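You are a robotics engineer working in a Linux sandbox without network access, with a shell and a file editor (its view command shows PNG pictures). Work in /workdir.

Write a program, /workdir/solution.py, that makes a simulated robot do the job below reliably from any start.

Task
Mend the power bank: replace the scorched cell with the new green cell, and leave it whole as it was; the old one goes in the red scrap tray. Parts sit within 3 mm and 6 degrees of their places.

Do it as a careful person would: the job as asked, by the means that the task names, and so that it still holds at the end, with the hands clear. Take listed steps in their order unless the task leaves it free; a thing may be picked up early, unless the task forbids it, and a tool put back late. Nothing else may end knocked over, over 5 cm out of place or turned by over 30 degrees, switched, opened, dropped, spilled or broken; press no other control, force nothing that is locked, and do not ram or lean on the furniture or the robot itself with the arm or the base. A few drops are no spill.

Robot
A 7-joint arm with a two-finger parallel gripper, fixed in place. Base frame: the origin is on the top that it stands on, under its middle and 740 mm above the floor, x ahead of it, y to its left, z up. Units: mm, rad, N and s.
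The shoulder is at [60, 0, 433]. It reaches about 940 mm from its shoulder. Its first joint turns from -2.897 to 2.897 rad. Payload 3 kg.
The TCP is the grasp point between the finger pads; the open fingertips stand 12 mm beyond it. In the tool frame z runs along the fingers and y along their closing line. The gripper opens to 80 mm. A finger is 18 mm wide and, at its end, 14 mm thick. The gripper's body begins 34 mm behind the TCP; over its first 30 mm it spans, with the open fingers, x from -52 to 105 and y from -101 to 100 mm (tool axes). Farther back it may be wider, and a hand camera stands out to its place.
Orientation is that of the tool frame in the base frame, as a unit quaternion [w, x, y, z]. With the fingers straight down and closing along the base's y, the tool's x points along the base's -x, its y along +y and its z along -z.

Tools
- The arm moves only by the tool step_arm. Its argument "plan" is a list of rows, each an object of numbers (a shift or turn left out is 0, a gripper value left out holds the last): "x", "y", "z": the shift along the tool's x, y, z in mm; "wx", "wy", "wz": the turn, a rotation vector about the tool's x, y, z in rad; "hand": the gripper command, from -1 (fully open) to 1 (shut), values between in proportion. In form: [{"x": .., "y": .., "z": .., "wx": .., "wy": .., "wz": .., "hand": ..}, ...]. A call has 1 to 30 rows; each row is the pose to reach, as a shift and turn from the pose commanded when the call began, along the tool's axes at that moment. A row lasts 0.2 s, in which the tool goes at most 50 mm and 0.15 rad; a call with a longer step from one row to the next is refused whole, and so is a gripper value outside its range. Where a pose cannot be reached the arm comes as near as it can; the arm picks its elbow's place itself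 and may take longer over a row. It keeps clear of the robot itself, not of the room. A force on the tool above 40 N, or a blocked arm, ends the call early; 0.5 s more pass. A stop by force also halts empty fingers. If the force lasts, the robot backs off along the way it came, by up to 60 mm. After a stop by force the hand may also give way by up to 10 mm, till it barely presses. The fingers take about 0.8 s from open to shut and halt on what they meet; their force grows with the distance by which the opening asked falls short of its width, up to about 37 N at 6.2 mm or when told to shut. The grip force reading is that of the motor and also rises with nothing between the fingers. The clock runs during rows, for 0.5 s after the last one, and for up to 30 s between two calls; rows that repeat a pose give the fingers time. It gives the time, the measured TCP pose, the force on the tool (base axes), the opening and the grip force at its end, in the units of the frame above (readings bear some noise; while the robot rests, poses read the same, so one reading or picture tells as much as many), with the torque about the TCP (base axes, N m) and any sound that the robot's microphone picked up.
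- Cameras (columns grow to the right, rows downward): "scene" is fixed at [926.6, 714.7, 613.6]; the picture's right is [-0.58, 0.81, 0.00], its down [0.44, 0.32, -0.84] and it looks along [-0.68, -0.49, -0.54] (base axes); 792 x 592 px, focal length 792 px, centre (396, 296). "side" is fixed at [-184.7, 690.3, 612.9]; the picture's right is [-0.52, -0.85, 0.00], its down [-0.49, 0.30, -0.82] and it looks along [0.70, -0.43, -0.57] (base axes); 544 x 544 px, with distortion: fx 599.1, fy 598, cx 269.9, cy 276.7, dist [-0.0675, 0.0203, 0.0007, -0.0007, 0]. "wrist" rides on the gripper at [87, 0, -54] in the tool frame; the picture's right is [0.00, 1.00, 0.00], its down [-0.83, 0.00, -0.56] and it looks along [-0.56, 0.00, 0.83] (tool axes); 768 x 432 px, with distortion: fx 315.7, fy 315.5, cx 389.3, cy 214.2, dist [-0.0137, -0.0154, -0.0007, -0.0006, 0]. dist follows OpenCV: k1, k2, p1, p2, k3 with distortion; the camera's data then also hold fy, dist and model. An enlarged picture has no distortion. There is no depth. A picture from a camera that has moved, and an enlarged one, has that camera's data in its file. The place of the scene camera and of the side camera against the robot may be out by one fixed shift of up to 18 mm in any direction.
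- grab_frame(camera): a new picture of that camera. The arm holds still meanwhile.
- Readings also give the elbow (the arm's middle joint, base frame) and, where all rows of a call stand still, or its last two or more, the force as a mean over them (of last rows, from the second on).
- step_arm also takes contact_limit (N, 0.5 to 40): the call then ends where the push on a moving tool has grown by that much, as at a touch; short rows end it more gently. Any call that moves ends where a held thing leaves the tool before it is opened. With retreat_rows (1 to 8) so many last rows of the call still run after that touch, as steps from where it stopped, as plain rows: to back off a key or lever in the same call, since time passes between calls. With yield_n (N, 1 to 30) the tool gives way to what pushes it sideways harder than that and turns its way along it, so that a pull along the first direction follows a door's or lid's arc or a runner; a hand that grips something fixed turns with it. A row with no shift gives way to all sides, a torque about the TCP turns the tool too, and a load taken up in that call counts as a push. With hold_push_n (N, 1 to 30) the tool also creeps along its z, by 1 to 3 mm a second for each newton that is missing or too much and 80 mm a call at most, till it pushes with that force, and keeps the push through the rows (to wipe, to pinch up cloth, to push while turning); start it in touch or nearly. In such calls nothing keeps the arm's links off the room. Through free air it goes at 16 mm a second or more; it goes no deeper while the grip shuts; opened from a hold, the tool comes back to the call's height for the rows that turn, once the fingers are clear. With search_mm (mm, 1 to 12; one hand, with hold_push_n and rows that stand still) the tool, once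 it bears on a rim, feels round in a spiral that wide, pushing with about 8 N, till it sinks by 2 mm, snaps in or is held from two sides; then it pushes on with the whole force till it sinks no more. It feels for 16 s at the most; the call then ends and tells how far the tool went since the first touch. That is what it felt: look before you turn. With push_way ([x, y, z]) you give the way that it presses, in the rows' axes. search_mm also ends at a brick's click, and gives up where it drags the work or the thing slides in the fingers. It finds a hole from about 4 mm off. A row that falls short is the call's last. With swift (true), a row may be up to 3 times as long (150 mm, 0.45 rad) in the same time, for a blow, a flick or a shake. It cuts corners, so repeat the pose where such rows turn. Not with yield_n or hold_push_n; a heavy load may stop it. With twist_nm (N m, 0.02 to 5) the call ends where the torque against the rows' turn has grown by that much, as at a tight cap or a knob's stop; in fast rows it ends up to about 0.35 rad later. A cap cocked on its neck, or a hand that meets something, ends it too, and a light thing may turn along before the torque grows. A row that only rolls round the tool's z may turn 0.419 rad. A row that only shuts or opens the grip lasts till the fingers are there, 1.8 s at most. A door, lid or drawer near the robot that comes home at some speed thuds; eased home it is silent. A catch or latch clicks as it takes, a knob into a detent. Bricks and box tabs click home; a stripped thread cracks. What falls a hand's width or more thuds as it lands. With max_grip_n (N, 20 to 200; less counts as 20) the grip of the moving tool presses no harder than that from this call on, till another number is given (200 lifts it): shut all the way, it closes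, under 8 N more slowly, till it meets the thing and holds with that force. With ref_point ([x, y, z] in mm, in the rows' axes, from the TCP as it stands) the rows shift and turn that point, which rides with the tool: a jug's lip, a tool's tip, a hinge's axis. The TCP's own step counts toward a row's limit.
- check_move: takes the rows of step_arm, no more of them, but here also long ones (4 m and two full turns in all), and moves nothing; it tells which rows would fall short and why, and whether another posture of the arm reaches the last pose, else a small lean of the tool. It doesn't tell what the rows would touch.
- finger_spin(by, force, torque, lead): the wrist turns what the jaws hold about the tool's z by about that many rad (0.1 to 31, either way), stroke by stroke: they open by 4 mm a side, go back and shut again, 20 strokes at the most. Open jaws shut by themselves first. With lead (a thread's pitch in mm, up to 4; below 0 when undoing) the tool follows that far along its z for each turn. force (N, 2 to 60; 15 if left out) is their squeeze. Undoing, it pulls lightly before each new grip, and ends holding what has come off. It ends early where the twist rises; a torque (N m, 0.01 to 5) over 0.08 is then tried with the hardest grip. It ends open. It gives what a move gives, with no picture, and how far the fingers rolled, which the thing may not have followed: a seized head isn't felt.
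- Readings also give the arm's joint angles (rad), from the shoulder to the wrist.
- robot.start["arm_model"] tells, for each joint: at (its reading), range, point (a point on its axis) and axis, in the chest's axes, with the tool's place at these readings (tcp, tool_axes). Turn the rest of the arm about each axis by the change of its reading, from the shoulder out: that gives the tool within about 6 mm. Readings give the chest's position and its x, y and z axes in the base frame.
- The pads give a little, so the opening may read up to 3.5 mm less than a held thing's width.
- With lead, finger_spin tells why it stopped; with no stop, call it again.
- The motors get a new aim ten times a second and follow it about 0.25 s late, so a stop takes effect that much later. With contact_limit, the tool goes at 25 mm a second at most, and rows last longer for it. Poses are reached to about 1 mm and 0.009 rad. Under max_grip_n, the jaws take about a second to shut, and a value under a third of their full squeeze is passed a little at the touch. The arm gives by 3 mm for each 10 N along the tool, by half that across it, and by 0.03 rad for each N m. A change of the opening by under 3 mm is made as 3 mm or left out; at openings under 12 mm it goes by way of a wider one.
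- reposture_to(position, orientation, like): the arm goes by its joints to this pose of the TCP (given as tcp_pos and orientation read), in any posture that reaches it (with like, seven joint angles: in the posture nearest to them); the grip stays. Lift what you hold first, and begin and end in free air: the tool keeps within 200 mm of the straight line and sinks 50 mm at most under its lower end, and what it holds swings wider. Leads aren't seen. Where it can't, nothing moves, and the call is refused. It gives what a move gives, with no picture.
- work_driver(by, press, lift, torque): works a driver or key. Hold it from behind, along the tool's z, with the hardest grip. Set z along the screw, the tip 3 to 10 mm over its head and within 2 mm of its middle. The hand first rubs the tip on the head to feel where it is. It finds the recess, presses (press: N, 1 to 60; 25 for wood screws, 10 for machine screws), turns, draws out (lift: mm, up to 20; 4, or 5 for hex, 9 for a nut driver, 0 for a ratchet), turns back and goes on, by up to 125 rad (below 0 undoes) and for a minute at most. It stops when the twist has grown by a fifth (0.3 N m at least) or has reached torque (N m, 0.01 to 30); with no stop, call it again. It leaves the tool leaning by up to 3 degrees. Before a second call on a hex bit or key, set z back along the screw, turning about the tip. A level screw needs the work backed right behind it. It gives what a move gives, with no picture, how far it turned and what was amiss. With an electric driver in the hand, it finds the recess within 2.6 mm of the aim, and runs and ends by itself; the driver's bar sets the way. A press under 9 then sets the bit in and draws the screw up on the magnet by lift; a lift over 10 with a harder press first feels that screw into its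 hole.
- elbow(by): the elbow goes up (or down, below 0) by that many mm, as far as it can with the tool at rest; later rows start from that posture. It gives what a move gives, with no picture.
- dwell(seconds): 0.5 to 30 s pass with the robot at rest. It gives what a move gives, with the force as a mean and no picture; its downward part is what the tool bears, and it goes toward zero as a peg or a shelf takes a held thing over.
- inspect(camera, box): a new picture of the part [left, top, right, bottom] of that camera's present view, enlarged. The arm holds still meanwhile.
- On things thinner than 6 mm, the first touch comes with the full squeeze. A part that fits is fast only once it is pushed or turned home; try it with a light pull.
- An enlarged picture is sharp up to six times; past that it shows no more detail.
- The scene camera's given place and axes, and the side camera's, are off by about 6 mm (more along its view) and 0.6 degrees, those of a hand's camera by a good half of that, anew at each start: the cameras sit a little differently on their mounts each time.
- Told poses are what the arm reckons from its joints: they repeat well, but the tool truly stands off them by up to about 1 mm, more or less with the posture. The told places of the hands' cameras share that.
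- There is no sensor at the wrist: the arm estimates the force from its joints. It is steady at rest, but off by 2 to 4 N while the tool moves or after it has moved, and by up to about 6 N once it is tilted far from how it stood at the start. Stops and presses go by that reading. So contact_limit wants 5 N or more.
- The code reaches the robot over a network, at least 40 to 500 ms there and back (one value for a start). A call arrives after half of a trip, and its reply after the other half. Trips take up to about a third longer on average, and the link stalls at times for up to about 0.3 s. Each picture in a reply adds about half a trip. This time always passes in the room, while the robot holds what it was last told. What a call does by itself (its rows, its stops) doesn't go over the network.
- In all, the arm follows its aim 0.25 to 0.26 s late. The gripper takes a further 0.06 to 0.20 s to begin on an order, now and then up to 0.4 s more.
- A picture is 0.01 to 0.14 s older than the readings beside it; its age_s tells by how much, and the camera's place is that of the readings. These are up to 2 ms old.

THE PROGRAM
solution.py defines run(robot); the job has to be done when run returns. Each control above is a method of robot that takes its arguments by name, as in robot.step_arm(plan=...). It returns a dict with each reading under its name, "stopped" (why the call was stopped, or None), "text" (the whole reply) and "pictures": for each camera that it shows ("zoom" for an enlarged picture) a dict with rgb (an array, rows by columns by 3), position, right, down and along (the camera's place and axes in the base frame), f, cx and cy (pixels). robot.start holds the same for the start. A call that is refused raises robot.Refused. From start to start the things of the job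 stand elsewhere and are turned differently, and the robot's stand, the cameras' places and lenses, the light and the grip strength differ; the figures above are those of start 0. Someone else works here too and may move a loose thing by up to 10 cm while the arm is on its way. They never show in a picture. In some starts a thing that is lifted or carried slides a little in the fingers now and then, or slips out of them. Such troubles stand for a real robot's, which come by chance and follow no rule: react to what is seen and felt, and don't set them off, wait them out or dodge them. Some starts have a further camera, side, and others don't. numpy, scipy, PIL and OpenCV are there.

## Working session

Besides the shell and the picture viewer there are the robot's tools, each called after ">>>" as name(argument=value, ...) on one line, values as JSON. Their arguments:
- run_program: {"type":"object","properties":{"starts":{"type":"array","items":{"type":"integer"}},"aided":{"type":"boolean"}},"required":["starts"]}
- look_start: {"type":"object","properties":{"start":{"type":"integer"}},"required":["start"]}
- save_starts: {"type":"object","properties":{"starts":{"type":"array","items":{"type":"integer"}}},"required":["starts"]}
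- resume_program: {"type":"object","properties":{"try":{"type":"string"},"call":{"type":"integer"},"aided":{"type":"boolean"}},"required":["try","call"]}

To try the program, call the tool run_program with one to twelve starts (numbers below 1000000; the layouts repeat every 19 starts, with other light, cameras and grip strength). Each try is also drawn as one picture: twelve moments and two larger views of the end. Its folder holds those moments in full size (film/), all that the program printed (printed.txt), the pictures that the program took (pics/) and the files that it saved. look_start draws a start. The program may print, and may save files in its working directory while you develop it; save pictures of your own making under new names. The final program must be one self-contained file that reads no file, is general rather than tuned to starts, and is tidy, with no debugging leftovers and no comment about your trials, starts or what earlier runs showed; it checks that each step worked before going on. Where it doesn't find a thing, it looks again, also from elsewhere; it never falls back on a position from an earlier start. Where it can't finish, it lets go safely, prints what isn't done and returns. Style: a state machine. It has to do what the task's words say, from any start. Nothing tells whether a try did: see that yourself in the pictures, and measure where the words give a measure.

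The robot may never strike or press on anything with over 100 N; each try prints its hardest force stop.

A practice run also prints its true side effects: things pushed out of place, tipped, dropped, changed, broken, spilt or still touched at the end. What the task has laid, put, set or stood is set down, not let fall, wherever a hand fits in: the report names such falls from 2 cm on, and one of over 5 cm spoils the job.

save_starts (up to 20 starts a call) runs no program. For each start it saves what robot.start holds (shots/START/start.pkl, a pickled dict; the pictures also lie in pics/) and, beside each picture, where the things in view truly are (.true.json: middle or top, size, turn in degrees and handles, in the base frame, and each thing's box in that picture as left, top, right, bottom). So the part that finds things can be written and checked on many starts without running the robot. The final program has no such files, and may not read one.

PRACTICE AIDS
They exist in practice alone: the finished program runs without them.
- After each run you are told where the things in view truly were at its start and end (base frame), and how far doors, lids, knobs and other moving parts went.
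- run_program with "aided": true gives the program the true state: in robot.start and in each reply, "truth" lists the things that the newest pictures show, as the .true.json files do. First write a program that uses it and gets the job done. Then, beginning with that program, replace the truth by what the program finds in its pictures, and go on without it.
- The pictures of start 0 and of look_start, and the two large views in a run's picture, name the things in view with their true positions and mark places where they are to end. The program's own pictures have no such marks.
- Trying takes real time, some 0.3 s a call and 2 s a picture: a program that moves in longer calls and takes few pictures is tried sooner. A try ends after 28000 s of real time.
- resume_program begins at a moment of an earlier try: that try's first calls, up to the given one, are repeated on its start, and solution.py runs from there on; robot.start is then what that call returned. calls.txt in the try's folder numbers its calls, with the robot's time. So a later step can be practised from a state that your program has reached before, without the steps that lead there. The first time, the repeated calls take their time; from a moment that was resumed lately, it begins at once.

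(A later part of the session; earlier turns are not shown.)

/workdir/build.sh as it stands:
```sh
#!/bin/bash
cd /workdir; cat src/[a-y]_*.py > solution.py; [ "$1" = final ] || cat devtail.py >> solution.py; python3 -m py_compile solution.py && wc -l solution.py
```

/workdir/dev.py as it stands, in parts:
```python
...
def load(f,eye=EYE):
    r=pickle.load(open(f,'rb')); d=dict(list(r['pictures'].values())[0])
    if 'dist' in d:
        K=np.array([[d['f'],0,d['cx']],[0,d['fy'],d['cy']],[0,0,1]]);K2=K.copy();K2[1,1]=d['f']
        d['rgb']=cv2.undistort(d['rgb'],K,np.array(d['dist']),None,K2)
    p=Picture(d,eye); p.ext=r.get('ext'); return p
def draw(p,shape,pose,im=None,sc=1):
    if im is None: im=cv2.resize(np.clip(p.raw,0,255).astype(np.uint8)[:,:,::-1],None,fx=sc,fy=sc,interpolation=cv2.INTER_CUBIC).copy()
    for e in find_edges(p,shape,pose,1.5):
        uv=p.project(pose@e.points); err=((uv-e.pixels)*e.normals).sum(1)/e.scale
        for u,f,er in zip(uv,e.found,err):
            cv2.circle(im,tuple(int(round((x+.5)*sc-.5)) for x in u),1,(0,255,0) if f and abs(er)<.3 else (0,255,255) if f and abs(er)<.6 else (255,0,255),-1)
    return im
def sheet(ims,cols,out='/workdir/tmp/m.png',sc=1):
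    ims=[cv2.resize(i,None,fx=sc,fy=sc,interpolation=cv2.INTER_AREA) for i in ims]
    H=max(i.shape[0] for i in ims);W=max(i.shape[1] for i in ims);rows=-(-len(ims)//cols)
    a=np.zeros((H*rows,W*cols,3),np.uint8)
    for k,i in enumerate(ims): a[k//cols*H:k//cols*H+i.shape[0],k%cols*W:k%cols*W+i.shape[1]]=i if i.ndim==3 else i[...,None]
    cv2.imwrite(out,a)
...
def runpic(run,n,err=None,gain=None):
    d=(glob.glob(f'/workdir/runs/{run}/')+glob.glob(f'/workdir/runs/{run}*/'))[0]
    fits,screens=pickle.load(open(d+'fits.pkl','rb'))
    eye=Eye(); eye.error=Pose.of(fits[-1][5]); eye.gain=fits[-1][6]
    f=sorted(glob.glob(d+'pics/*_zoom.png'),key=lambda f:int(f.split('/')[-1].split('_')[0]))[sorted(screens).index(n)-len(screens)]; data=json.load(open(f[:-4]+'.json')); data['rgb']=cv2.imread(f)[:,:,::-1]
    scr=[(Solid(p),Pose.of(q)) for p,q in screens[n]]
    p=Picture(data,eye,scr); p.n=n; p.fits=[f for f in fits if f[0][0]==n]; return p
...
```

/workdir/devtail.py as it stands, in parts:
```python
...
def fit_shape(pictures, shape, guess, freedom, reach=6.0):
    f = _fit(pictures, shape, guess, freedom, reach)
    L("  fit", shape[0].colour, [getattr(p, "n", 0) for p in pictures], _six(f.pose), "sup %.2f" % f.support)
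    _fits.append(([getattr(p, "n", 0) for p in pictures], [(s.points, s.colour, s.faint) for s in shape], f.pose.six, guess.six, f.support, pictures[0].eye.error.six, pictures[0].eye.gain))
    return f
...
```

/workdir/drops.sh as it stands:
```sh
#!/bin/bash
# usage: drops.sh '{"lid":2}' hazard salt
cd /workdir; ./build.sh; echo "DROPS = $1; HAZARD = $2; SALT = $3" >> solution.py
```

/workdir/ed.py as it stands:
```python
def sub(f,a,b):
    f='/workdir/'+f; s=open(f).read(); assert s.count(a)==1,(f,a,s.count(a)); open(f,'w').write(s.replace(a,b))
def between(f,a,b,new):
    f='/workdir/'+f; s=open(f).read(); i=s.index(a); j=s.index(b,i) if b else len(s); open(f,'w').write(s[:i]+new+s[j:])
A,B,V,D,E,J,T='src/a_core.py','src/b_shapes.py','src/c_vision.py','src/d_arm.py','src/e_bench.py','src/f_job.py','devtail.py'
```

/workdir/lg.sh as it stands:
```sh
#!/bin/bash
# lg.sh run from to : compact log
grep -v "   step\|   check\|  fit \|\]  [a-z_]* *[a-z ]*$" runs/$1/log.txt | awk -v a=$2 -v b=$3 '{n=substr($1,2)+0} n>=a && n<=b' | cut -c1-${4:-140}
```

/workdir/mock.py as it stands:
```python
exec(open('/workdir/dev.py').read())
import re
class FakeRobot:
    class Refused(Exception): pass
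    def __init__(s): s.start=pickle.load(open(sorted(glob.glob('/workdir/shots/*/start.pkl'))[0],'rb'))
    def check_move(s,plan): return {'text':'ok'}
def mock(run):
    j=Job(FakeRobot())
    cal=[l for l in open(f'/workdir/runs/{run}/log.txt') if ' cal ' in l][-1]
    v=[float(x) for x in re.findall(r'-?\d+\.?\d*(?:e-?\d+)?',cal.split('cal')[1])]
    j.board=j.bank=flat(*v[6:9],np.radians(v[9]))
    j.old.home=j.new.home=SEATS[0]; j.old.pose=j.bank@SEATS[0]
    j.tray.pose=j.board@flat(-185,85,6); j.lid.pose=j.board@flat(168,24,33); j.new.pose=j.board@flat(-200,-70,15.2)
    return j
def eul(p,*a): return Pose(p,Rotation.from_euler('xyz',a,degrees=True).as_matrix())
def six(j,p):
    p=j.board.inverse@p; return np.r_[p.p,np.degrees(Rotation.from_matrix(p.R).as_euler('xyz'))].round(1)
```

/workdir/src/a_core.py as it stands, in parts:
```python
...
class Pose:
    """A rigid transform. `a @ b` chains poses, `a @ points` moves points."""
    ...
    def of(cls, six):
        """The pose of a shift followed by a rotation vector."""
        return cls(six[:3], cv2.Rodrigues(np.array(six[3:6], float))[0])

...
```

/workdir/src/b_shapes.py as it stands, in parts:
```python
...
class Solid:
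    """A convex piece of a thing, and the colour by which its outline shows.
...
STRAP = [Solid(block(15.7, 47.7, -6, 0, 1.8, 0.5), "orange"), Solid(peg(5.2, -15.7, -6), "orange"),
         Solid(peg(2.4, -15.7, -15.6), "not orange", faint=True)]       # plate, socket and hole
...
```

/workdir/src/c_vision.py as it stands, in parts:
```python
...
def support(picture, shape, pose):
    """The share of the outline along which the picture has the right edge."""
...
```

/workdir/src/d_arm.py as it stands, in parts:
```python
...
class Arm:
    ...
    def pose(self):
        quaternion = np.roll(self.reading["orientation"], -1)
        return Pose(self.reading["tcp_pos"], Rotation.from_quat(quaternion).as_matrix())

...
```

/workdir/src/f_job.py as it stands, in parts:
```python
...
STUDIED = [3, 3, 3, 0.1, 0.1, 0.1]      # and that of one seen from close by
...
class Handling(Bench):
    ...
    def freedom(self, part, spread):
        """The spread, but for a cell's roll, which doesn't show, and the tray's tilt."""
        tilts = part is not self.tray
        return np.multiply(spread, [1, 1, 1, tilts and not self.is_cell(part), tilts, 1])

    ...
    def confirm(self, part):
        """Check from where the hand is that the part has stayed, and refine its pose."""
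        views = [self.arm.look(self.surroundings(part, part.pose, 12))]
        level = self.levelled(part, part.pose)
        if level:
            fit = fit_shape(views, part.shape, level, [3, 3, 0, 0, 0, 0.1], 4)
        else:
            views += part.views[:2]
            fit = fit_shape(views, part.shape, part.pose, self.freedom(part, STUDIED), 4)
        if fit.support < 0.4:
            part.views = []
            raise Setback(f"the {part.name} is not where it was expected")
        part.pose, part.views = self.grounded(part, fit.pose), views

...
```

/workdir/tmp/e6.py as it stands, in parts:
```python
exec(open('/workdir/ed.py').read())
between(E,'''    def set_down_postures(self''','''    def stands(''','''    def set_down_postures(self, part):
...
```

>>> run_program(starts=[9,1,3,5,7,10,12,14,16,18], aided=true)

```text
start 9: the program ran to its end; ended at 359 s after 276 calls; force stops 0; side effects: none; picture: runs/068_start9/film.png
truly, at the start (base frame, mm): green cell middle [373.0, 320.0, 15.0], turned -88.0 degrees; power bank lid middle [475.0, 280.0, 49.0], turned -180.0 degrees; red scrap tray top [240.0, 288.0, 10.0], turned -87.0 degrees; clamped power bank middle [475.0, 280.0, 29.0], turned -180.0 degrees; blue job board middle [475.0, 265.0, 9.0], turned -180.0 degrees; scrap tray middle [240.0, 288.0, 19.0], turned -87.0 degrees; power bank leaflet middle [446.0, -37.0, 133.0], turned -172.0 degrees
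truly, at the end (base frame, mm): green cell middle [491.0, 295.0, 45.0], turned -180.0 degrees; power bank lid middle [475.0, 280.0, 49.0], turned -180.0 degrees; scorched cell middle [240.0, 287.0, 19.0], turned -86.0 degrees; red scrap tray top [240.0, 288.0, 10.0], turned -87.0 degrees; clamped power bank middle [475.0, 280.0, 29.0], turned -180.0 degrees; blue job board middle [475.0, 265.0, 9.0], turned -180.0 degrees; scrap tray middle [240.0, 288.0, 19.0], turned -87.0 degrees; power bank leaflet middle [446.0, -37.0, 133.0], turned -172.0 degrees
While putting in the new cell: the new cell has to be gripped anew.
While putting the strap back: the strap has left the fingers.
The power bank is mended and the scorched cell is in the scrap tray.

start 1: the program ran to its end; ended at 236 s after 223 calls; force stops 0; side effects: none; picture: runs/068_start1/film.png
truly, at the start (base frame, mm): green cell middle [293.0, -49.0, 15.0], turned -162.0 degrees; power bank lid middle [499.0, -173.0, 49.0], turned 135.0 degrees; red scrap tray top [428.0, 18.0, 10.0], turned 135.0 degrees; scrap tray middle [428.0, 18.0, 19.0], turned 135.0 degrees; clamped power bank middle [499.0, -173.0, 29.0], turned 135.0 degrees; blue job board middle [488.0, -184.0, 9.0], turned 135.0 degrees
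truly, at the end (base frame, mm): green cell middle [521.0, -174.0, 45.0], turned 135.0 degrees; power bank lid middle [499.0, -173.0, 49.0], turned 135.0 degrees; scorched cell middle [430.0, 19.0, 19.0], turned 135.0 degrees; red scrap tray top [428.0, 18.0, 10.0], turned 135.0 degrees; clamped power bank middle [499.0, -173.0, 29.0], turned 135.0 degrees; blue job board middle [488.0, -184.0, 9.0], turned 135.0 degrees; scrap tray middle [428.0, 18.0, 19.0], turned 135.0 degrees; power bank leaflet middle [329.0, -427.0, 133.0], turned 129.0 degrees
While taking off the strap: the strap has left the fingers.
The power bank is mended and the scorched cell is in the scrap tray.

start 3: the program ran to its end; ended at 415 s after 268 calls; force stops 0; side effects: none; picture: runs/068_start3/film.png
truly, at the start (base frame, mm): green cell middle [580.0, 143.0, 15.0], turned 89.0 degrees; power bank lid middle [475.0, 180.0, 49.0], turned -180.0 degrees; red scrap tray top [290.0, 265.0, 10.0], turned -180.0 degrees; power bank leaflet middle [499.0, -126.0, 133.0], turned 174.0 degrees; clamped power bank middle [475.0, 180.0, 29.0], turned -180.0 degrees; blue job board middle [475.0, 165.0, 9.0], turned -180.0 degrees
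truly, at the end (base frame, mm): green cell middle [491.0, 195.0, 45.0], turned -180.0 degrees; power bank lid middle [475.0, 180.0, 49.0], turned 180.0 degrees; scorched cell middle [289.0, 263.0, 19.0], turned -180.0 degrees; red scrap tray top [290.0, 265.0, 10.0], turned -180.0 degrees; clamped power bank middle [475.0, 180.0, 29.0], turned -180.0 degrees; blue job board middle [475.0, 165.0, 9.0], turned -180.0 degrees; scrap tray middle [290.0, 265.0, 19.0], turned -180.0 degrees; power bank leaflet middle [499.0, -126.0, 133.0], turned 174.0 degrees
While taking off the strap: the strap has left the fingers.
While putting in the new cell: the new cell has to be gripped anew.
The power bank is mended and the scorched cell is in the scrap tray.

start 5: the program ran to its end; ended at 321 s after 264 calls; force stops 0; side effects: none; picture: runs/068_start5/film.png
truly, at the start (base frame, mm): green cell middle [241.0, 280.0, 15.0], turned 134.0 degrees; power bank lid middle [475.0, 280.0, 49.0], turned -180.0 degrees; red scrap tray top [290.0, 365.0, 10.0], turned -180.0 degrees; clamped power bank middle [475.0, 280.0, 29.0], turned -180.0 degrees; blue job board middle [475.0, 265.0, 9.0], turned -180.0 degrees; scrap tray middle [290.0, 365.0, 19.0], turned -180.0 degrees
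truly, at the end (base frame, mm): green cell middle [491.0, 295.0, 45.0], turned -180.0 degrees; power bank lid middle [475.0, 280.0, 49.0], turned 180.0 degrees; scorched cell middle [290.0, 365.0, 19.0], turned -180.0 degrees; red scrap tray top [290.0, 365.0, 10.0], turned 180.0 degrees; clamped power bank middle [475.0, 280.0, 29.0], turned 180.0 degrees; blue job board middle [475.0, 265.0, 9.0], turned 180.0 degrees; scrap tray middle [290.0, 365.0, 19.0], turned 180.0 degrees; power bank leaflet middle [585.0, -38.0, 133.0], turned 172.0 degrees
While putting the strap back: the strap has left the fingers.
While putting the strap back: the strap has to be gripped anew.
The power bank is mended and the scorched cell is in the scrap tray.

start 7: the program ran to its end; ended at 286 s after 239 calls; force stops 0; side effects: none; picture: runs/068_start7/film.png
truly, at the start (base frame, mm): green cell middle [253.0, -23.0, 15.0], turned 83.0 degrees; power bank lid middle [463.0, -138.0, 49.0], turned 135.0 degrees; red scrap tray top [392.0, 53.0, 10.0], turned 135.0 degrees; scrap tray middle [392.0, 53.0, 19.0], turned 135.0 degrees
truly, at the end (base frame, mm): green cell middle [486.0, -138.0, 45.0], turned 135.0 degrees; power bank lid middle [463.0, -138.0, 49.0], turned 135.0 degrees; scorched cell middle [391.0, 52.0, 19.0], turned 135.0 degrees; red scrap tray top [392.0, 53.0, 10.0], turned 135.0 degrees; clamped power bank middle [463.0, -138.0, 29.0], turned 135.0 degrees; blue job board middle [453.0, -148.0, 9.0], turned 135.0 degrees; scrap tray middle [392.0, 53.0, 19.0], turned 135.0 degrees; power bank leaflet middle [199.0, -325.0, 133.0], turned 139.0 degrees
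While putting the strap back: the strap has left the fingers.
The power bank is mended and the scorched cell is in the scrap tray.

start 10: the program ran to its end; ended at 384 s after 304 calls; force stops 0; side effects: none; picture: runs/068_start10/film.png
truly, at the start (base frame, mm): green cell middle [247.0, 254.0, 15.0], turned 16.0 degrees; power bank lid middle [475.0, 280.0, 49.0], turned -180.0 degrees; red scrap tray top [290.0, 365.0, 10.0], turned -180.0 degrees; power bank leaflet middle [539.0, -22.0, 133.0], turned -175.0 degrees; clamped power bank middle [475.0, 280.0, 29.0], turned -180.0 degrees; blue job board middle [475.0, 265.0, 9.0], turned -180.0 degrees; scrap tray middle [290.0, 365.0, 19.0], turned -180.0 degrees
truly, at the end (base frame, mm): green cell middle [491.0, 295.0, 45.0], turned 180.0 degrees; power bank lid middle [475.0, 280.0, 49.0], turned -180.0 degrees; scorched cell middle [290.0, 363.0, 19.0], turned 180.0 degrees; red scrap tray top [290.0, 365.0, 10.0], turned -180.0 degrees; clamped power bank middle [475.0, 280.0, 29.0], turned 180.0 degrees; blue job board middle [475.0, 265.0, 9.0], turned -180.0 degrees; scrap tray middle [290.0, 365.0, 19.0], turned -180.0 degrees; power bank leaflet middle [539.0, -22.0, 133.0], turned -175.0 degrees
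While taking off the strap: the strap has left the fingers.
While putting the strap back: the strap is not where it was expected.
While putting the strap back: the strap is not where it was expected.
While putting the strap back: the strap has to be gripped anew.
The power bank is mended and the scorched cell is in the scrap tray.

start 12: the program ran to its end; ended at 360 s after 378 calls; force stops 0; side effects: none; picture: runs/068_start12/film.png
truly, at the start (base frame, mm): green cell middle [187.0, 266.0, 15.0], turned -28.0 degrees; power bank lid middle [425.0, 280.0, 49.0], turned -180.0 degrees; red scrap tray top [240.0, 365.0, 10.0], turned -180.0 degrees; scrap tray middle [240.0, 365.0, 19.0], turned -180.0 degrees; clamped power bank middle [425.0, 280.0, 29.0], turned -180.0 degrees; blue job board middle [425.0, 265.0, 9.0], turned -180.0 degrees
truly, at the end (base frame, mm): green cell middle [441.0, 295.0, 45.0], turned -180.0 degrees; power bank lid middle [425.0, 280.0, 49.0], turned -180.0 degrees; scorched cell middle [240.0, 363.0, 19.0], turned -180.0 degrees; red scrap tray top [240.0, 365.0, 10.0], turned -180.0 degrees; clamped power bank middle [425.0, 280.0, 29.0], turned -180.0 degrees; blue job board middle [425.0, 265.0, 9.0], turned 180.0 degrees; scrap tray middle [240.0, 365.0, 19.0], turned -180.0 degrees; power bank leaflet middle [505.0, -23.0, 133.0], turned 175.0 degrees
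While putting in the new cell: the new cell has to be gripped anew.
While putting the strap back: the strap has left the fingers.
The power bank is mended and the scorched cell is in the scrap tray.

start 14: the program ran to its end; ended at 297 s after 266 calls; force stops 0; side effects: none; picture: runs/068_start14/film.png
truly, at the start (base frame, mm): green cell middle [244.0, 615.0, 15.0], turned 120.0 degrees; power bank lid middle [230.0, 375.0, 49.0], turned 90.0 degrees; red scrap tray top [315.0, 560.0, 10.0], turned 90.0 degrees; power bank leaflet middle [-64.0, 483.0, 133.0], turned 93.0 degrees; clamped power bank middle [230.0, 375.0, 29.0], turned 90.0 degrees; blue job board middle [215.0, 375.0, 9.0], turned 90.0 degrees; scrap tray middle [315.0, 560.0, 19.0], turned 90.0 degrees
truly, at the end (base frame, mm): green cell middle [245.0, 359.0, 45.0], turned 90.0 degrees; power bank lid middle [230.0, 375.0, 49.0], turned 90.0 degrees; scorched cell middle [312.0, 559.0, 19.0], turned 90.0 degrees; red scrap tray top [315.0, 560.0, 10.0], turned 90.0 degrees; clamped power bank middle [230.0, 375.0, 29.0], turned 90.0 degrees; blue job board middle [215.0, 375.0, 9.0], turned 90.0 degrees; scrap tray middle [315.0, 560.0, 19.0], turned 90.0 degrees; power bank leaflet middle [-64.0, 483.0, 133.0], turned 93.0 degrees
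While taking off the strap: the strap has left the fingers.
While putting the lid back: the lid has left the fingers.
The power bank is mended and the scorched cell is in the scrap tray.

start 16: the program ran to its end; ended at 265 s after 242 calls; force stops 0; side effects: none; picture: runs/068_start16/film.png
truly, at the start (base frame, mm): green cell middle [262.0, -6.0, 15.0], turned -122.0 degrees; power bank lid middle [463.0, -138.0, 49.0], turned 135.0 degrees; red scrap tray top [392.0, 53.0, 10.0], turned 135.0 degrees; clamped power bank middle [463.0, -138.0, 29.0], turned 135.0 degrees; scrap tray middle [392.0, 53.0, 19.0], turned 135.0 degrees; blue job board middle [453.0, -148.0, 9.0], turned 135.0 degrees; power bank leaflet middle [232.0, -331.0, 133.0], turned 136.0 degrees
truly, at the end (base frame, mm): green cell middle [485.0, -139.0, 45.0], turned 135.0 degrees; power bank lid middle [463.0, -138.0, 49.0], turned 135.0 degrees; scorched cell middle [390.0, 52.0, 19.0], turned 135.0 degrees; red scrap tray top [392.0, 53.0, 10.0], turned 135.0 degrees; clamped power bank middle [463.0, -138.0, 29.0], turned 135.0 degrees; blue job board middle [453.0, -149.0, 9.0], turned 135.0 degrees; scrap tray middle [392.0, 53.0, 19.0], turned 135.0 degrees; power bank leaflet middle [232.0, -331.0, 133.0], turned 136.0 degrees
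While putting in the new cell: the new cell has to be gripped anew.
The power bank is mended and the scorched cell is in the scrap tray.

start 18: the program ran to its end; ended at 253 s after 243 calls; force stops 0; side effects: none; picture: runs/068_start18/film.png
truly, at the start (base frame, mm): green cell middle [479.0, 391.0, 15.0], turned -71.0 degrees; power bank lid middle [475.0, 280.0, 49.0], turned -180.0 degrees; red scrap tray top [290.0, 365.0, 10.0], turned -180.0 degrees; power bank leaflet middle [407.0, -38.0, 133.0], turned 178.0 degrees; clamped power bank middle [475.0, 280.0, 29.0], turned -180.0 degrees; blue job board middle [475.0, 265.0, 9.0], turned -180.0 degrees; scrap tray middle [290.0, 365.0, 19.0], turned -180.0 degrees
truly, at the end (base frame, mm): green cell middle [491.0, 296.0, 45.0], turned 180.0 degrees; power bank lid middle [475.0, 280.0, 49.0], turned 180.0 degrees; scorched cell middle [289.0, 366.0, 19.0], turned 180.0 degrees; red scrap tray top [290.0, 365.0, 10.0], turned -180.0 degrees; clamped power bank middle [475.0, 280.0, 29.0], turned -180.0 degrees; blue job board middle [475.0, 265.0, 9.0], turned 180.0 degrees; scrap tray middle [290.0, 365.0, 19.0], turned -180.0 degrees; power bank leaflet middle [407.0, -38.0, 133.0], turned 178.0 degrees
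While taking off the strap: the strap has left the fingers.
The power bank is mended and the scorched cell is in the scrap tray.
```

```bash
cd /workdir && ./lg.sh 068_start10 55 2000 150 | grep -v "hold\|carry" | head -70; grep -n "confirm strap" -A1 runs/068_start10/log.txt | grep fit
```

```text
[56]    TRUTH {'power bank lid': ([644.0, 304.0, 20.0], 180.0, 0)}
[56] READ_BAY
[59]    TRUTH {'cell strap': ([506.0, 280.0, 53.0], 180.0, 0), 'scorched cell': ([491.0, 295.0, 45.0], 180.0, 0)}
[60] REMOVE_STRAP
[62]   grip [0.   0.   3.6  0.   3.14 0.  ] [47. 60.  0.  0.]
[73]    TRUTH {'cell strap': ([506.0, 280.0, 72.0], 180.0, 0)}
[74]   home [29.85 -0.5  60.69  0.01  0.01  0.01]
[76] DROP strap row 12 of 19
[76] SETBACK the strap has left the fingers
[77] REMOVE_STRAP
[80]    TRUTH {'cell strap': ([492.0, 347.0, 14.0], -85.0, 90)}
[88]   found strap [16.29, 75.39, 14.95, -25.5, 85.66, 69.45]
[102]   found strap [16.27, 74.95, 14.04, -53.31, 89.49, 41.75]
[102] SCRAP_OLD_CELL
[105]   found scrap tray [-185.21, 85.05, 6.0, 0.0, 0.0, 0.01]
[107]   grip [-4.    3.48  8.62 -0.    3.08 -0.6 ] [17.  22.5  1.5  0. ]
[120]    TRUTH {'scorched cell': ([491.0, 296.0, 67.0], -180.0, 3)}
[120]   offset [0.   0.45 0.54] side 15.55
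[123]    TRUTH {'scorched cell': ([290.0, 366.0, 53.0], 180.0, 25)}
[130] SCRAP_OLD_CELL
[133]    TRUTH {'scorched cell': ([290.0, 363.0, 19.0], 180.0, 45), 'scrap tray': ([290.0, 365.0, 19.0], -180.0, 0)}
[133]   found scrap tray [-185.06, 84.69, 6.0, 0.0, 0.0, 0.01]
[133]   tray_is_filled -> True
[133] INSERT_NEW_CELL
[136]   found new cell [-227.86, -26.2, 15.22, 0.0, 0.0, -163.74]
[139]   grip [-4.    0.    7.    0.    3.14  0.  ] [17. 32.  0.  0.]
[151]    TRUTH {'green cell': ([247.0, 256.0, 52.0], 17.0, 1)}
[156]    TRUTH {'green cell': ([490.0, 296.0, 71.0], 180.0, 21)}
[162] INSERT_NEW_CELL
[165]    TRUTH {'green cell': ([491.0, 295.0, 45.0], 180.0, 17)}
[165]   found new cell [15.82, 15.01, 44.4, 0.0, 0.0, -0.03]
[168]   cells_match -> True
[168] FIT_STRAP
[179]   found strap [16.2, 74.86, 13.89, -36.83, 89.88, 58.41]
[181]   grip [-9.08  0.    1.47  0.    2.38  0.  ] [47.   56.    4.22  0.  ]
[182] SETBACK the strap is not where it was expected
[183] FIT_STRAP
[194]   found strap [16.33, 74.78, 13.89, 6.65, 89.79, 101.96]
[196]   grip [-9.08  0.    1.47  0.    2.38  0.  ] [47.   56.    4.22  0.  ]
[197] SETBACK the strap is not where it was expected
[198] FIT_STRAP
[209]   found strap [16.16, 74.84, 14.16, 16.99, 89.29, 112.36]
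[211]   grip [-9.08  0.    1.47  0.    2.38  0.  ] [47.   56.    4.22  0.  ]
[221]    TRUTH {'cell strap': ([492.0, 347.0, 51.0], -84.0, 90)}
[224]    TRUTH {'cell strap': ([621.0, 304.0, 75.0], -90.0, 12)}
[230] SETBACK the strap has to be gripped anew
[230] FIT_STRAP
[233]    TRUTH {'green cell': ([491.0, 295.0, 45.0], 180.0, 16), 'cell strap': ([620.0, 299.0, 42.0], -89.0, 0)}
[241]   found strap [144.97, 18.9, 49.42, -0.15, 0.25, 90.68]
[243]   grip [0.   0.   3.6  0.   3.14 0.  ] [47. 60.  0.  0.]
[253]    TRUTH {'cell strap': ([620.0, 299.0, 60.0], -89.0, 0)}
[256]    TRUTH {'cell strap': ([503.0, 279.0, 70.0], -179.0, 1)}
[264]    TRUTH {'cell strap': ([506.0, 280.0, 53.0], -180.0, 0)}
[267]   found strap [30.94, -0.24, 60.5, 0.0, 0.0, 0.6]
[267] FIT_LID
[270]   found lid [168.88, 24.33, 33.1, 0.0, 0.0, 0.02]
[272]   grip [  0.     0.   -10.     0.     3.14   0.  ] [58.6 74.   0.   0. ]
[282]    TRUTH {'power bank lid': ([644.0, 304.0, 58.0], -180.0, 0)}
[285]    TRUTH {'power bank lid': ([474.0, 279.0, 82.0], 180.0, 0)}
[286]    TRUTH {'power bank lid': ([474.0, 279.0, 81.0], 180.0, 0)}
[293]    TRUTH {'power bank lid': ([475.0, 280.0, 49.0], -180.0, 0)}
[296]   found lid [-0.18, -0.24, 63.0, 0.0, 0.0, 0.04]
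[296] FINAL_CHECK
[299]   found scrap tray [-185.17, 84.83, 6.0, 0.0, 0.0, -0.0]
[299]   tray_is_filled -> True
[302]   found lid [-0.07, 0.01, 63.0, 0.0, 0.0, 0.05]
93-[63]   fit orange [63] [31.06, -0.12, 60.5, 0.0, 0.0, -0.04] sup 0.96
291-[182]   fit orange [182, 176, 179] [16.18, 74.88, 13.84, -45.7, 89.89, 49.55] sup 0.27
317-[197]   fit orange [197, 191, 194] [16.36, 74.8, 13.86, 15.05, 89.79, 110.36] sup 0.18
343-[212]   fit orange [212, 206, 209] [16.13, 74.88, 14.07, 11.46, 89.49, 106.79] sup 0.75
397-[244]   fit orange [244, 238, 241] [144.97, 18.89, 49.49, -0.11, 0.2, 90.68] sup 1.00
```

```bash
cd /workdir && cat > tmp/a.py <<'E'
exec(open('/workdir/dev.py').read())
ims=[]
for n in (182,197,212):
    p=runpic('068_start10',n); f=p.fits[0]; pose=Pose.of(f[2])
    ps=[runpic('068_start10',k) for k in f[0]]
    print([support(q,STRAP,pose) for q in ps])
    ims+=[draw(q,STRAP,pose) for q in ps]
sheet(ims,3,sc=.66)
E
python3 tmp/a.py
```

```text
[0.27102803738317754, 0.9107142857142857, 1.0]
[0.17757009345794392, 1.0, 0.9107142857142857]
[0.7476635514018691, 1.0, 0.9107142857142857]
```

View /workdir/tmp/m.png

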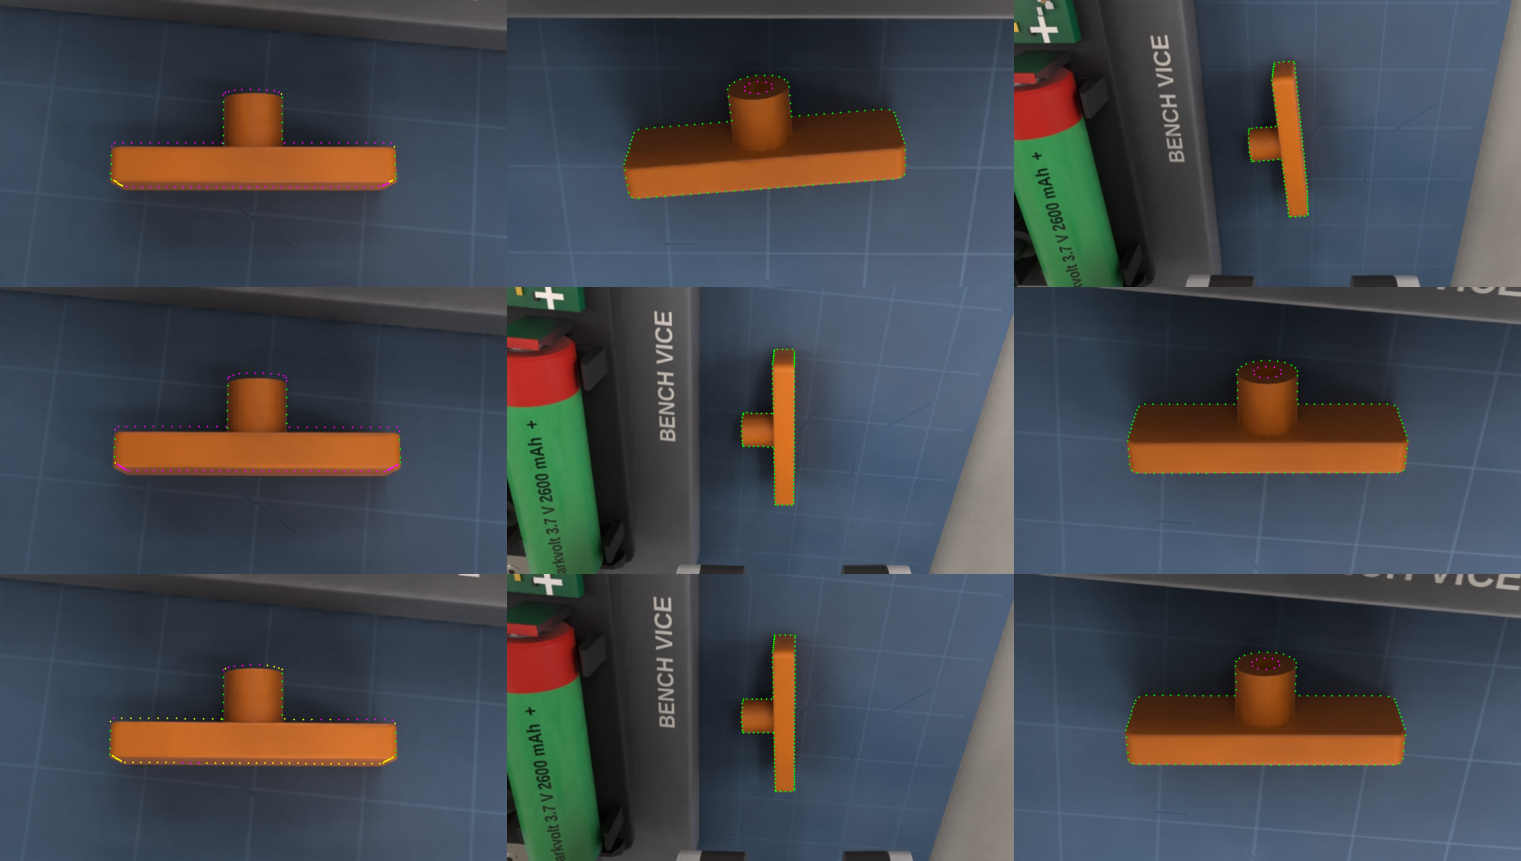

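```bash
cd /workdir && cat > tmp/a.py <<'E'
exec(open('/workdir/mock.py').read())
from multiprocessing import Pool
def one(run):
    out=[]
    try: fits,screens=pickle.load(open(f'/workdir/runs/{run}/fits.pkl','rb'))
    except Exception: return []
    for f in fits:
        if len(f[0])==3:
            try:
                p=runpic(run,f[0][0]); shape=[Solid(*s) for s in f[1]]
                g=Pose.of(f[2]); q=fit_shape([p],shape,g,[.5,.5,.5,0,0,0],2)
            except Exception as e: continue
            out.append((shape[0].colour,round(f[4],2),round(q.support,2),(q.pose.p-g.p).round(2),run,f[0][0]))
    return out
runs=[d.split('/')[-1] for d in sorted(glob.glob('/workdir/runs/0[456]*'))]
with Pool(2) as p: R=sum(p.map(one,runs),[])
for c in ('orange','green','brown','white'):
    r=[x for x in R if x[0]==c]
    if r: print(c,len(r),np.percentile([[x[1],x[2],*x[3]] for x in r],[0,5,50,95,100],axis=0).round(2),sep='\n')
for x in R:
    if x[1]<0.5 or x[2]<0.5: print(x)
E
time OMP_NUM_THREADS=1 python3 tmp/a.py
```

```text
orange
41
[[ 0.18  0.64 -0.27 -0.13 -0.29]
 [ 0.64  0.8  -0.2  -0.12 -0.15]
 [ 0.89  0.95 -0.04  0.08  0.1 ]
 [ 0.99  1.    0.09  0.48  0.41]
 [ 1.    1.    0.29  0.84  0.53]]
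green
3
[[ 0.68  0.92 -0.16 -0.01  0.  ]
 [ 0.7   0.92 -0.15 -0.    0.01]
 [ 0.92  0.96 -0.01  0.04  0.07]
 [ 0.96  0.97  0.12  0.07  0.14]
 [ 0.96  0.97  0.14  0.07  0.15]]
white
60
[[ 0.05  0.06 -0.36 -0.6  -0.6 ]
 [ 0.55  0.58 -0.15 -0.21 -0.38]
 [ 0.94  0.99 -0.    0.03 -0.04]
 [ 1.    1.    0.29  0.32  0.29]
 [ 1.    1.    0.58  0.58  0.47]]
('white', 0.31, 0.32, array([ 0.04, -0.03, -0.  ]), '042_start33', 65)
('white', 0.42, 0.41, array([ 0.17,  0.2 , -0.01]), '042_start35', 74)
('white', 0.05, 0.06, array([ 0.28, -0.1 ,  0.16]), '066_start6006', 194)
('orange', 0.27, 0.99, array([-0.13,  0.61, -0.05]), '068_start10', 182)
('orange', 0.18, 0.99, array([-0.01,  0.84, -0.1 ]), '068_start10', 197)
real	0m6.841s
user	0m10.121s
sys	0m0.788s
```

```bash
cd /workdir && cat > tmp/e.py <<'E'
exec(open('/workdir/ed.py').read())
sub(J,"""            fit = fit_shape(views, part.shape, part.pose, self.freedom(part, STUDIED), 4)
        if fit.support < 0.4:
""","""            fit = fit_shape(views, part.shape, part.pose, self.freedom(part, STUDIED), 4)
            # The arm's own error differs from view to view, and that of the last one counts.
            fit = fit_shape(views[:1], part.shape, fit.pose, [0.5, 0.5, 0.5, 0, 0, 0], 2)
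        if fit.support < 0.4:
""")
E
python3 tmp/e.py; awk 'length > 100' src/*.py; ./drops.sh '{"strap":2,"new cell":1}' 0.25 72
```

```text
1873 solution.py
```

>>> run_program(starts=[19,21,23,25,27,29,30,32,34,36], aided=true)

```text
start 19: the program ran to its end; ended at 257 s after 236 calls; force stops 0; side effects: none; picture: runs/069_start19/film.png
truly, at the start (base frame, mm): green cell middle [235.0, 282.0, 15.0], turned 173.0 degrees; power bank lid middle [475.0, 280.0, 49.0], turned -180.0 degrees; red scrap tray top [290.0, 365.0, 10.0], turned -180.0 degrees; power bank leaflet middle [397.0, -27.0, 133.0], turned 171.0 degrees; clamped power bank middle [475.0, 280.0, 29.0], turned -180.0 degrees; blue job board middle [475.0, 265.0, 9.0], turned -180.0 degrees
truly, at the end (base frame, mm): green cell middle [491.0, 295.0, 45.0], turned 180.0 degrees; power bank lid middle [475.0, 280.0, 49.0], turned 180.0 degrees; scorched cell middle [288.0, 363.0, 19.0], turned -180.0 degrees; red scrap tray top [290.0, 365.0, 10.0], turned 180.0 degrees; clamped power bank middle [475.0, 280.0, 29.0], turned 180.0 degrees; blue job board middle [475.0, 265.0, 9.0], turned 180.0 degrees; scrap tray middle [290.0, 365.0, 19.0], turned 180.0 degrees; power bank leaflet middle [397.0, -27.0, 133.0], turned 171.0 degrees
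While putting in the new cell: the new cell has left the fingers.
The power bank is mended and the scorched cell is in the scrap tray.

start 21: the program ran to its end; ended at 288 s after 232 calls; force stops 0; side effects: none; picture: runs/069_start21/film.png
truly, at the start (base frame, mm): green cell middle [214.0, 267.0, 15.0], turned -85.0 degrees; power bank lid middle [425.0, 280.0, 49.0], turned -180.0 degrees; red scrap tray top [240.0, 365.0, 10.0], turned -180.0 degrees; clamped power bank middle [425.0, 280.0, 29.0], turned -180.0 degrees; blue job board middle [425.0, 265.0, 9.0], turned -180.0 degrees; power bank leaflet middle [401.0, -27.0, 133.0], turned 172.0 degrees; scrap tray middle [240.0, 365.0, 19.0], turned -180.0 degrees
truly, at the end (base frame, mm): green cell middle [441.0, 295.0, 45.0], turned -180.0 degrees; power bank lid middle [425.0, 280.0, 49.0], turned 180.0 degrees; scorched cell middle [241.0, 363.0, 19.0], turned 180.0 degrees; red scrap tray top [240.0, 365.0, 10.0], turned -180.0 degrees; clamped power bank middle [425.0, 280.0, 29.0], turned 180.0 degrees; blue job board middle [425.0, 265.0, 9.0], turned 180.0 degrees; scrap tray middle [240.0, 365.0, 19.0], turned -180.0 degrees; power bank leaflet middle [401.0, -27.0, 133.0], turned 172.0 degrees
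While putting in the new cell: the new cell has left the fingers.
The power bank is mended and the scorched cell is in the scrap tray.

start 23: the program ran to its end; ended at 335 s after 264 calls; force stops 0; side effects: none; picture: runs/069_start23/film.png
truly, at the start (base frame, mm): green cell middle [303.0, -61.0, 15.0], turned 24.0 degrees; power bank lid middle [499.0, -173.0, 49.0], turned 135.0 degrees; red scrap tray top [428.0, 18.0, 10.0], turned 135.0 degrees; power bank leaflet middle [279.0, -404.0, 133.0], turned 129.0 degrees
truly, at the end (base frame, mm): green cell middle [521.0, -174.0, 45.0], turned 135.0 degrees; power bank lid middle [499.0, -173.0, 49.0], turned 135.0 degrees; scorched cell middle [427.0, 19.0, 19.0], turned 135.0 degrees; red scrap tray top [428.0, 18.0, 10.0], turned 135.0 degrees; clamped power bank middle [499.0, -173.0, 29.0], turned 135.0 degrees; blue job board middle [488.0, -184.0, 9.0], turned 135.0 degrees; scrap tray middle [428.0, 18.0, 19.0], turned 135.0 degrees; power bank leaflet middle [279.0, -404.0, 133.0], turned 129.0 degrees
While putting in the new cell: the new cell has left the fingers.
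While putting the strap back: the strap has left the fingers.
The power bank is mended and the scorched cell is in the scrap tray.

start 25: the program ran to its end; ended at 271 s after 240 calls; force stops 0; side effects: none; picture: runs/069_start25/film.png
truly, at the start (base frame, mm): green cell middle [278.0, 209.0, 15.0], turned 162.0 degrees; power bank lid middle [475.0, 280.0, 49.0], turned -180.0 degrees; red scrap tray top [290.0, 365.0, 10.0], turned -180.0 degrees; clamped power bank middle [475.0, 280.0, 29.0], turned -180.0 degrees; blue job board middle [475.0, 265.0, 9.0], turned -180.0 degrees; scrap tray middle [290.0, 365.0, 19.0], turned -180.0 degrees
truly, at the end (base frame, mm): green cell middle [491.0, 295.0, 45.0], turned -180.0 degrees; power bank lid middle [475.0, 280.0, 49.0], turned -180.0 degrees; scorched cell middle [290.0, 363.0, 19.0], turned 180.0 degrees; red scrap tray top [290.0, 365.0, 10.0], turned -180.0 degrees; clamped power bank middle [475.0, 280.0, 29.0], turned -180.0 degrees; blue job board middle [475.0, 265.0, 9.0], turned -180.0 degrees; scrap tray middle [290.0, 365.0, 19.0], turned -180.0 degrees; power bank leaflet middle [515.0, -20.0, 133.0], turned -180.0 degrees
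While putting in the new cell: the new cell has left the fingers.
The power bank is mended and the scorched cell is in the scrap tray.

start 27: the program ran to its end; ended at 319 s after 261 calls; force stops 0; side effects: none; picture: runs/069_start27/film.png
truly, at the start (base frame, mm): green cell middle [248.0, 211.0, 15.0], turned 42.0 degrees; power bank lid middle [475.0, 280.0, 49.0], turned -180.0 degrees; red scrap tray top [290.0, 365.0, 10.0], turned -180.0 degrees; clamped power bank middle [475.0, 280.0, 29.0], turned -180.0 degrees; blue job board middle [475.0, 265.0, 9.0], turned -180.0 degrees; power bank leaflet middle [456.0, -24.0, 133.0], turned -175.0 degrees; scrap tray middle [290.0, 365.0, 19.0], turned -180.0 degrees
truly, at the end (base frame, mm): green cell middle [491.0, 295.0, 45.0], turned 180.0 degrees; power bank lid middle [475.0, 280.0, 49.0], turned -180.0 degrees; scorched cell middle [291.0, 362.0, 19.0], turned 180.0 degrees; red scrap tray top [290.0, 365.0, 10.0], turned 180.0 degrees; clamped power bank middle [475.0, 280.0, 29.0], turned 180.0 degrees; blue job board middle [475.0, 265.0, 9.0], turned -180.0 degrees; scrap tray middle [290.0, 365.0, 19.0], turned 180.0 degrees; power bank leaflet middle [456.0, -24.0, 133.0], turned -175.0 degrees
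While taking off the strap: the strap has left the fingers.
While putting in the new cell: the new cell has left the fingers.
The power bank is mended and the scorched cell is in the scrap tray.

start 29: the program ran to its end; ended at 434 s after 327 calls; force stops 0; side effects: none; picture: runs/069_start29/film.png
truly, at the start (base frame, mm): green cell middle [247.0, 254.0, 15.0], turned 16.0 degrees; power bank lid middle [475.0, 280.0, 49.0], turned -180.0 degrees; red scrap tray top [290.0, 365.0, 10.0], turned -180.0 degrees; clamped power bank middle [475.0, 280.0, 29.0], turned -180.0 degrees; scrap tray middle [290.0, 365.0, 19.0], turned -180.0 degrees; blue job board middle [475.0, 265.0, 9.0], turned -180.0 degrees
truly, at the end (base frame, mm): green cell middle [491.0, 295.0, 45.0], turned -180.0 degrees; power bank lid middle [475.0, 280.0, 49.0], turned 180.0 degrees; scorched cell middle [290.0, 363.0, 19.0], turned -180.0 degrees; red scrap tray top [290.0, 365.0, 10.0], turned 180.0 degrees; clamped power bank middle [475.0, 280.0, 29.0], turned 180.0 degrees; blue job board middle [475.0, 265.0, 9.0], turned -180.0 degrees; scrap tray middle [290.0, 365.0, 19.0], turned 180.0 degrees; power bank leaflet middle [539.0, -22.0, 133.0], turned -175.0 degrees
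While putting the scorched cell in the scrap tray: the scorched cell has left the fingers.
While putting the scorched cell in the scrap tray: the scorched cell has left the fingers.
While putting in the new cell: the new cell has left the fingers.
While putting the strap back: the strap has left the fingers.
The power bank is mended and the scorched cell is in the scrap tray.

start 30: the program ran to its end; ended at 297 s after 258 calls; force stops 0; side effects: none; picture: runs/069_start30/film.png
truly, at the start (base frame, mm): green cell middle [242.0, 267.0, 15.0], turned -51.0 degrees; power bank lid middle [475.0, 280.0, 49.0], turned -180.0 degrees; red scrap tray top [290.0, 365.0, 10.0], turned -180.0 degrees; scrap tray middle [290.0, 365.0, 19.0], turned -180.0 degrees
truly, at the end (base frame, mm): green cell middle [492.0, 295.0, 45.0], turned -180.0 degrees; power bank lid middle [475.0, 280.0, 49.0], turned -180.0 degrees; scorched cell middle [290.0, 366.0, 19.0], turned 180.0 degrees; red scrap tray top [290.0, 365.0, 10.0], turned 180.0 degrees; clamped power bank middle [475.0, 280.0, 29.0], turned -180.0 degrees; blue job board middle [475.0, 265.0, 9.0], turned 180.0 degrees; scrap tray middle [290.0, 365.0, 19.0], turned 180.0 degrees; power bank leaflet middle [441.0, -34.0, 133.0], turned 178.0 degrees
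While taking off the strap: the strap has left the fingers.
While putting in the new cell: the new cell has left the fingers.
The power bank is mended and the scorched cell is in the scrap tray.

start 32: the program ran to its end; ended at 340 s after 247 calls; force stops 0; side effects: none; picture: runs/069_start32/film.png
truly, at the start (base frame, mm): green cell middle [259.0, 257.0, 15.0], turned -98.0 degrees; power bank lid middle [475.0, 280.0, 49.0], turned -180.0 degrees; red scrap tray top [290.0, 365.0, 10.0], turned -180.0 degrees; scrap tray middle [290.0, 365.0, 19.0], turned -180.0 degrees; clamped power bank middle [475.0, 280.0, 29.0], turned -180.0 degrees; blue job board middle [475.0, 265.0, 9.0], turned -180.0 degrees
truly, at the end (base frame, mm): green cell middle [491.0, 296.0, 45.0], turned -180.0 degrees; power bank lid middle [475.0, 280.0, 49.0], turned 180.0 degrees; scorched cell middle [290.0, 365.0, 19.0], turned -180.0 degrees; red scrap tray top [290.0, 365.0, 10.0], turned -180.0 degrees; clamped power bank middle [475.0, 280.0, 29.0], turned -180.0 degrees; blue job board middle [475.0, 265.0, 9.0], turned 180.0 degrees; scrap tray middle [290.0, 365.0, 19.0], turned -180.0 degrees; power bank leaflet middle [488.0, -27.0, 133.0], turned 174.0 degrees
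While putting in the new cell: the new cell has left the fingers.
The power bank is mended and the scorched cell is in the scrap tray.

start 34: the program ran to its end; ended at 413 s after 293 calls; force stops 0; side effects: none; picture: runs/069_start34/film.png
truly, at the start (base frame, mm): green cell middle [250.0, 243.0, 17.0], turned -25.0 degrees; power bank lid middle [475.0, 280.0, 49.0], turned -180.0 degrees; red scrap tray top [290.0, 365.0, 10.0], turned -180.0 degrees; clamped power bank middle [475.0, 280.0, 29.0], turned -180.0 degrees; blue job board middle [475.0, 265.0, 9.0], turned -180.0 degrees; scrap tray middle [290.0, 365.0, 19.0], turned -180.0 degrees; power bank leaflet middle [378.0, -24.0, 133.0], turned 174.0 degrees
truly, at the end (base frame, mm): green cell middle [491.0, 295.0, 45.0], turned -180.0 degrees; power bank lid middle [475.0, 280.0, 49.0], turned 180.0 degrees; scorched cell middle [289.0, 363.0, 19.0], turned -180.0 degrees; red scrap tray top [290.0, 365.0, 10.0], turned -180.0 degrees; clamped power bank middle [475.0, 280.0, 29.0], turned -180.0 degrees; blue job board middle [475.0, 265.0, 9.0], turned -180.0 degrees; scrap tray middle [290.0, 365.0, 19.0], turned -180.0 degrees; power bank leaflet middle [378.0, -24.0, 133.0], turned 174.0 degrees
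While putting in the new cell: the new cell has left the fingers.
While putting the strap back: the strap has left the fingers.
While putting the strap back: the strap has left the fingers.
The power bank is mended and the scorched cell is in the scrap tray.

start 36: the program ran to its end; ended at 473 s after 378 calls; force stops 0; side effects: none; picture: runs/069_start36/film.png
truly, at the start (base frame, mm): green cell middle [203.0, 274.0, 15.0], turned -27.0 degrees; power bank lid middle [425.0, 280.0, 49.0], turned -180.0 degrees; red scrap tray top [240.0, 365.0, 10.0], turned -180.0 degrees; scrap tray middle [240.0, 365.0, 19.0], turned -180.0 degrees
truly, at the end (base frame, mm): green cell middle [441.0, 295.0, 45.0], turned 180.0 degrees; power bank lid middle [425.0, 280.0, 49.0], turned 180.0 degrees; scorched cell middle [241.0, 365.0, 19.0], turned -180.0 degrees; red scrap tray top [240.0, 365.0, 10.0], turned -180.0 degrees; clamped power bank middle [425.0, 280.0, 29.0], turned -180.0 degrees; blue job board middle [425.0, 265.0, 9.0], turned 180.0 degrees; scrap tray middle [240.0, 365.0, 19.0], turned -180.0 degrees; power bank leaflet middle [421.0, -36.0, 133.0], turned -177.0 degrees
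While putting in the new cell: the new cell has left the fingers.
While putting in the new cell: the new cell has left the fingers.
While putting in the new cell: the new cell has left the fingers.
While putting in the new cell: the new cell has left the fingers.
While putting in the new cell: the new cell has left the fingers.
While putting in the new cell: the fingers met something on the way to the new cell.
While putting the strap back: the strap has left the fingers.
The power bank is mended and the scorched cell is in the scrap tray.
```

```bash
cd /workdir && ./lg.sh 069_start36 110 300 150 | grep -v "carry" | head -90
```

```text
[114] SCRAP_OLD_CELL
[117]    TRUTH {'scorched cell': ([241.0, 365.0, 19.0], -180.0, 24)}
[117]   found scrap tray [-184.83, 85.14, 6.0, 0.0, 0.0, 0.03]
[117]   tray_is_filled -> True
[117] INSERT_NEW_CELL
[120]   found new cell [-221.84, -5.79, 15.22, 0.0, 0.0, 153.19]
[131]   grip [ 0.   -1.98  9.31  0.    3.12  0.33] [17.   24.    1.02  0.  ]
[141]    TRUTH {'green cell': ([204.0, 276.0, 52.0], -27.0, 1)}
[141]   hold [ 0.24 -1.28  9.49] [ 0.   -0.29  0.18]
[143] DROP new cell row 11 of 21
[143] SETBACK the new cell has left the fingers
[143] INSERT_NEW_CELL
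[146]    TRUTH {'green cell': ([252.0, 284.0, 15.0], -73.0, 120), 'scorched cell': ([241.0, 365.0, 19.0], -180.0, 25)}
[150]   found new cell [-172.58, 4.25, 15.22, 0.0, 0.0, 107.7]
[152]   grip [-4.    0.   12.5   0.    3.14  0.  ] [17.  26.   9.1  0. ]
[159] SETBACK the new cell has left the fingers
[160] INSERT_NEW_CELL
[163]    TRUTH {'green cell': ([255.0, 285.0, 15.0], -73.0, 105)}
[167]   found new cell [-169.65, 5.31, 15.22, 0.0, 0.0, 106.75]
[169]   grip [-4.    0.   12.5   0.    3.14  0.  ] [17.  26.   9.1  0. ]
[176] SETBACK the new cell has left the fingers
[177] INSERT_NEW_CELL
[180]    TRUTH {'green cell': ([258.0, 286.0, 15.0], -73.0, 90)}
[180]   found new cell [-166.67, 6.21, 15.22, 0.0, 0.0, 106.68]
[182]   grip [-4.    0.   12.5   0.    3.14  0.  ] [17.  26.   9.1  0. ]
[189] SETBACK the new cell has left the fingers
[190] INSERT_NEW_CELL
[193]    TRUTH {'green cell': ([260.0, 287.0, 15.0], -74.0, 76)}
[193]   found new cell [-164.41, 7.29, 15.22, 0.0, 0.0, 106.41]
[195]   grip [-4.    0.   12.5   0.    3.14  0.  ] [17.  26.   9.1  0. ]
[205]    TRUTH {'green cell': ([260.0, 287.0, 52.0], -74.0, 76)}
[205]   hold [-3.68 -0.83 16.14] [ 0.   -0.4   0.78]
[208] SETBACK the new cell has left the fingers
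[208] INSERT_NEW_CELL
[211]    TRUTH {'green cell': ([434.0, 287.0, 51.0], -160.0, 15)}
[215]   found new cell [9.14, 6.41, 50.35, 0.01, 12.29, 20.04]
[217]   grip [ 0.    1.98  9.31 -0.    3.12 -0.33] [17.   24.    1.02  0.  ]
[221] SETBACK the fingers met something on the way to the new cell
[225]   found lid [168.24, 24.38, 33.1, 0.0, 0.0, 0.08]
[228]   found strap [0.89, 72.2, 21.7, 0.0, 0.0, 90.05]
[231]   found scrap tray [-184.69, 85.07, 6.0, 0.0, 0.0, 0.12]
[231] INSERT_NEW_CELL
[238]   found new cell [9.47, 6.6, 49.59, -0.02, 11.65, 19.75]
[240]   grip [ 0.    1.98  9.31 -0.    3.12 -0.33] [17.   24.    1.02  0.  ]
[255]    TRUTH {'green cell': ([433.0, 283.0, 61.0], -160.0, 17), 'power bank lid': ([593.0, 304.0, 20.0], -180.0, 0)}
[255]   hold [ 0.33  1.83 12.02] [-0.    0.54 -0.4 ]
[258]    TRUTH {'green cell': ([440.0, 296.0, 72.0], -180.0, 21)}
[258]   hold [ 0.91  1.52 11.76] [-0.    0.52 -0.23]
[264] INSERT_NEW_CELL
[267]    TRUTH {'green cell': ([441.0, 295.0, 45.0], 180.0, 15)}
[267]   found new cell [16.31, 15.04, 44.4, 0.0, 0.0, -0.1]
[270]   cells_match -> True
[270] FIT_STRAP
[273]   found strap [0.9, 72.12, 21.7, 0.0, 0.0, 90.02]
[275]   grip [0.   0.   3.6  0.   3.14 0.  ] [47. 60.  0.  0.]
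[284] DROP strap row 0 of 3
[284] SETBACK the strap has left the fingers
[285] FIT_STRAP
[288]    TRUTH {'cell strap': ([427.0, 352.0, 14.0], -90.0, 0)}
[296]   found strap [2.14, 71.99, 21.7, 0.0, 0.0, 89.96]
[298]   grip [0.   0.   3.6  0.   3.14 0.  ] [47. 60.  0.  0.]
```

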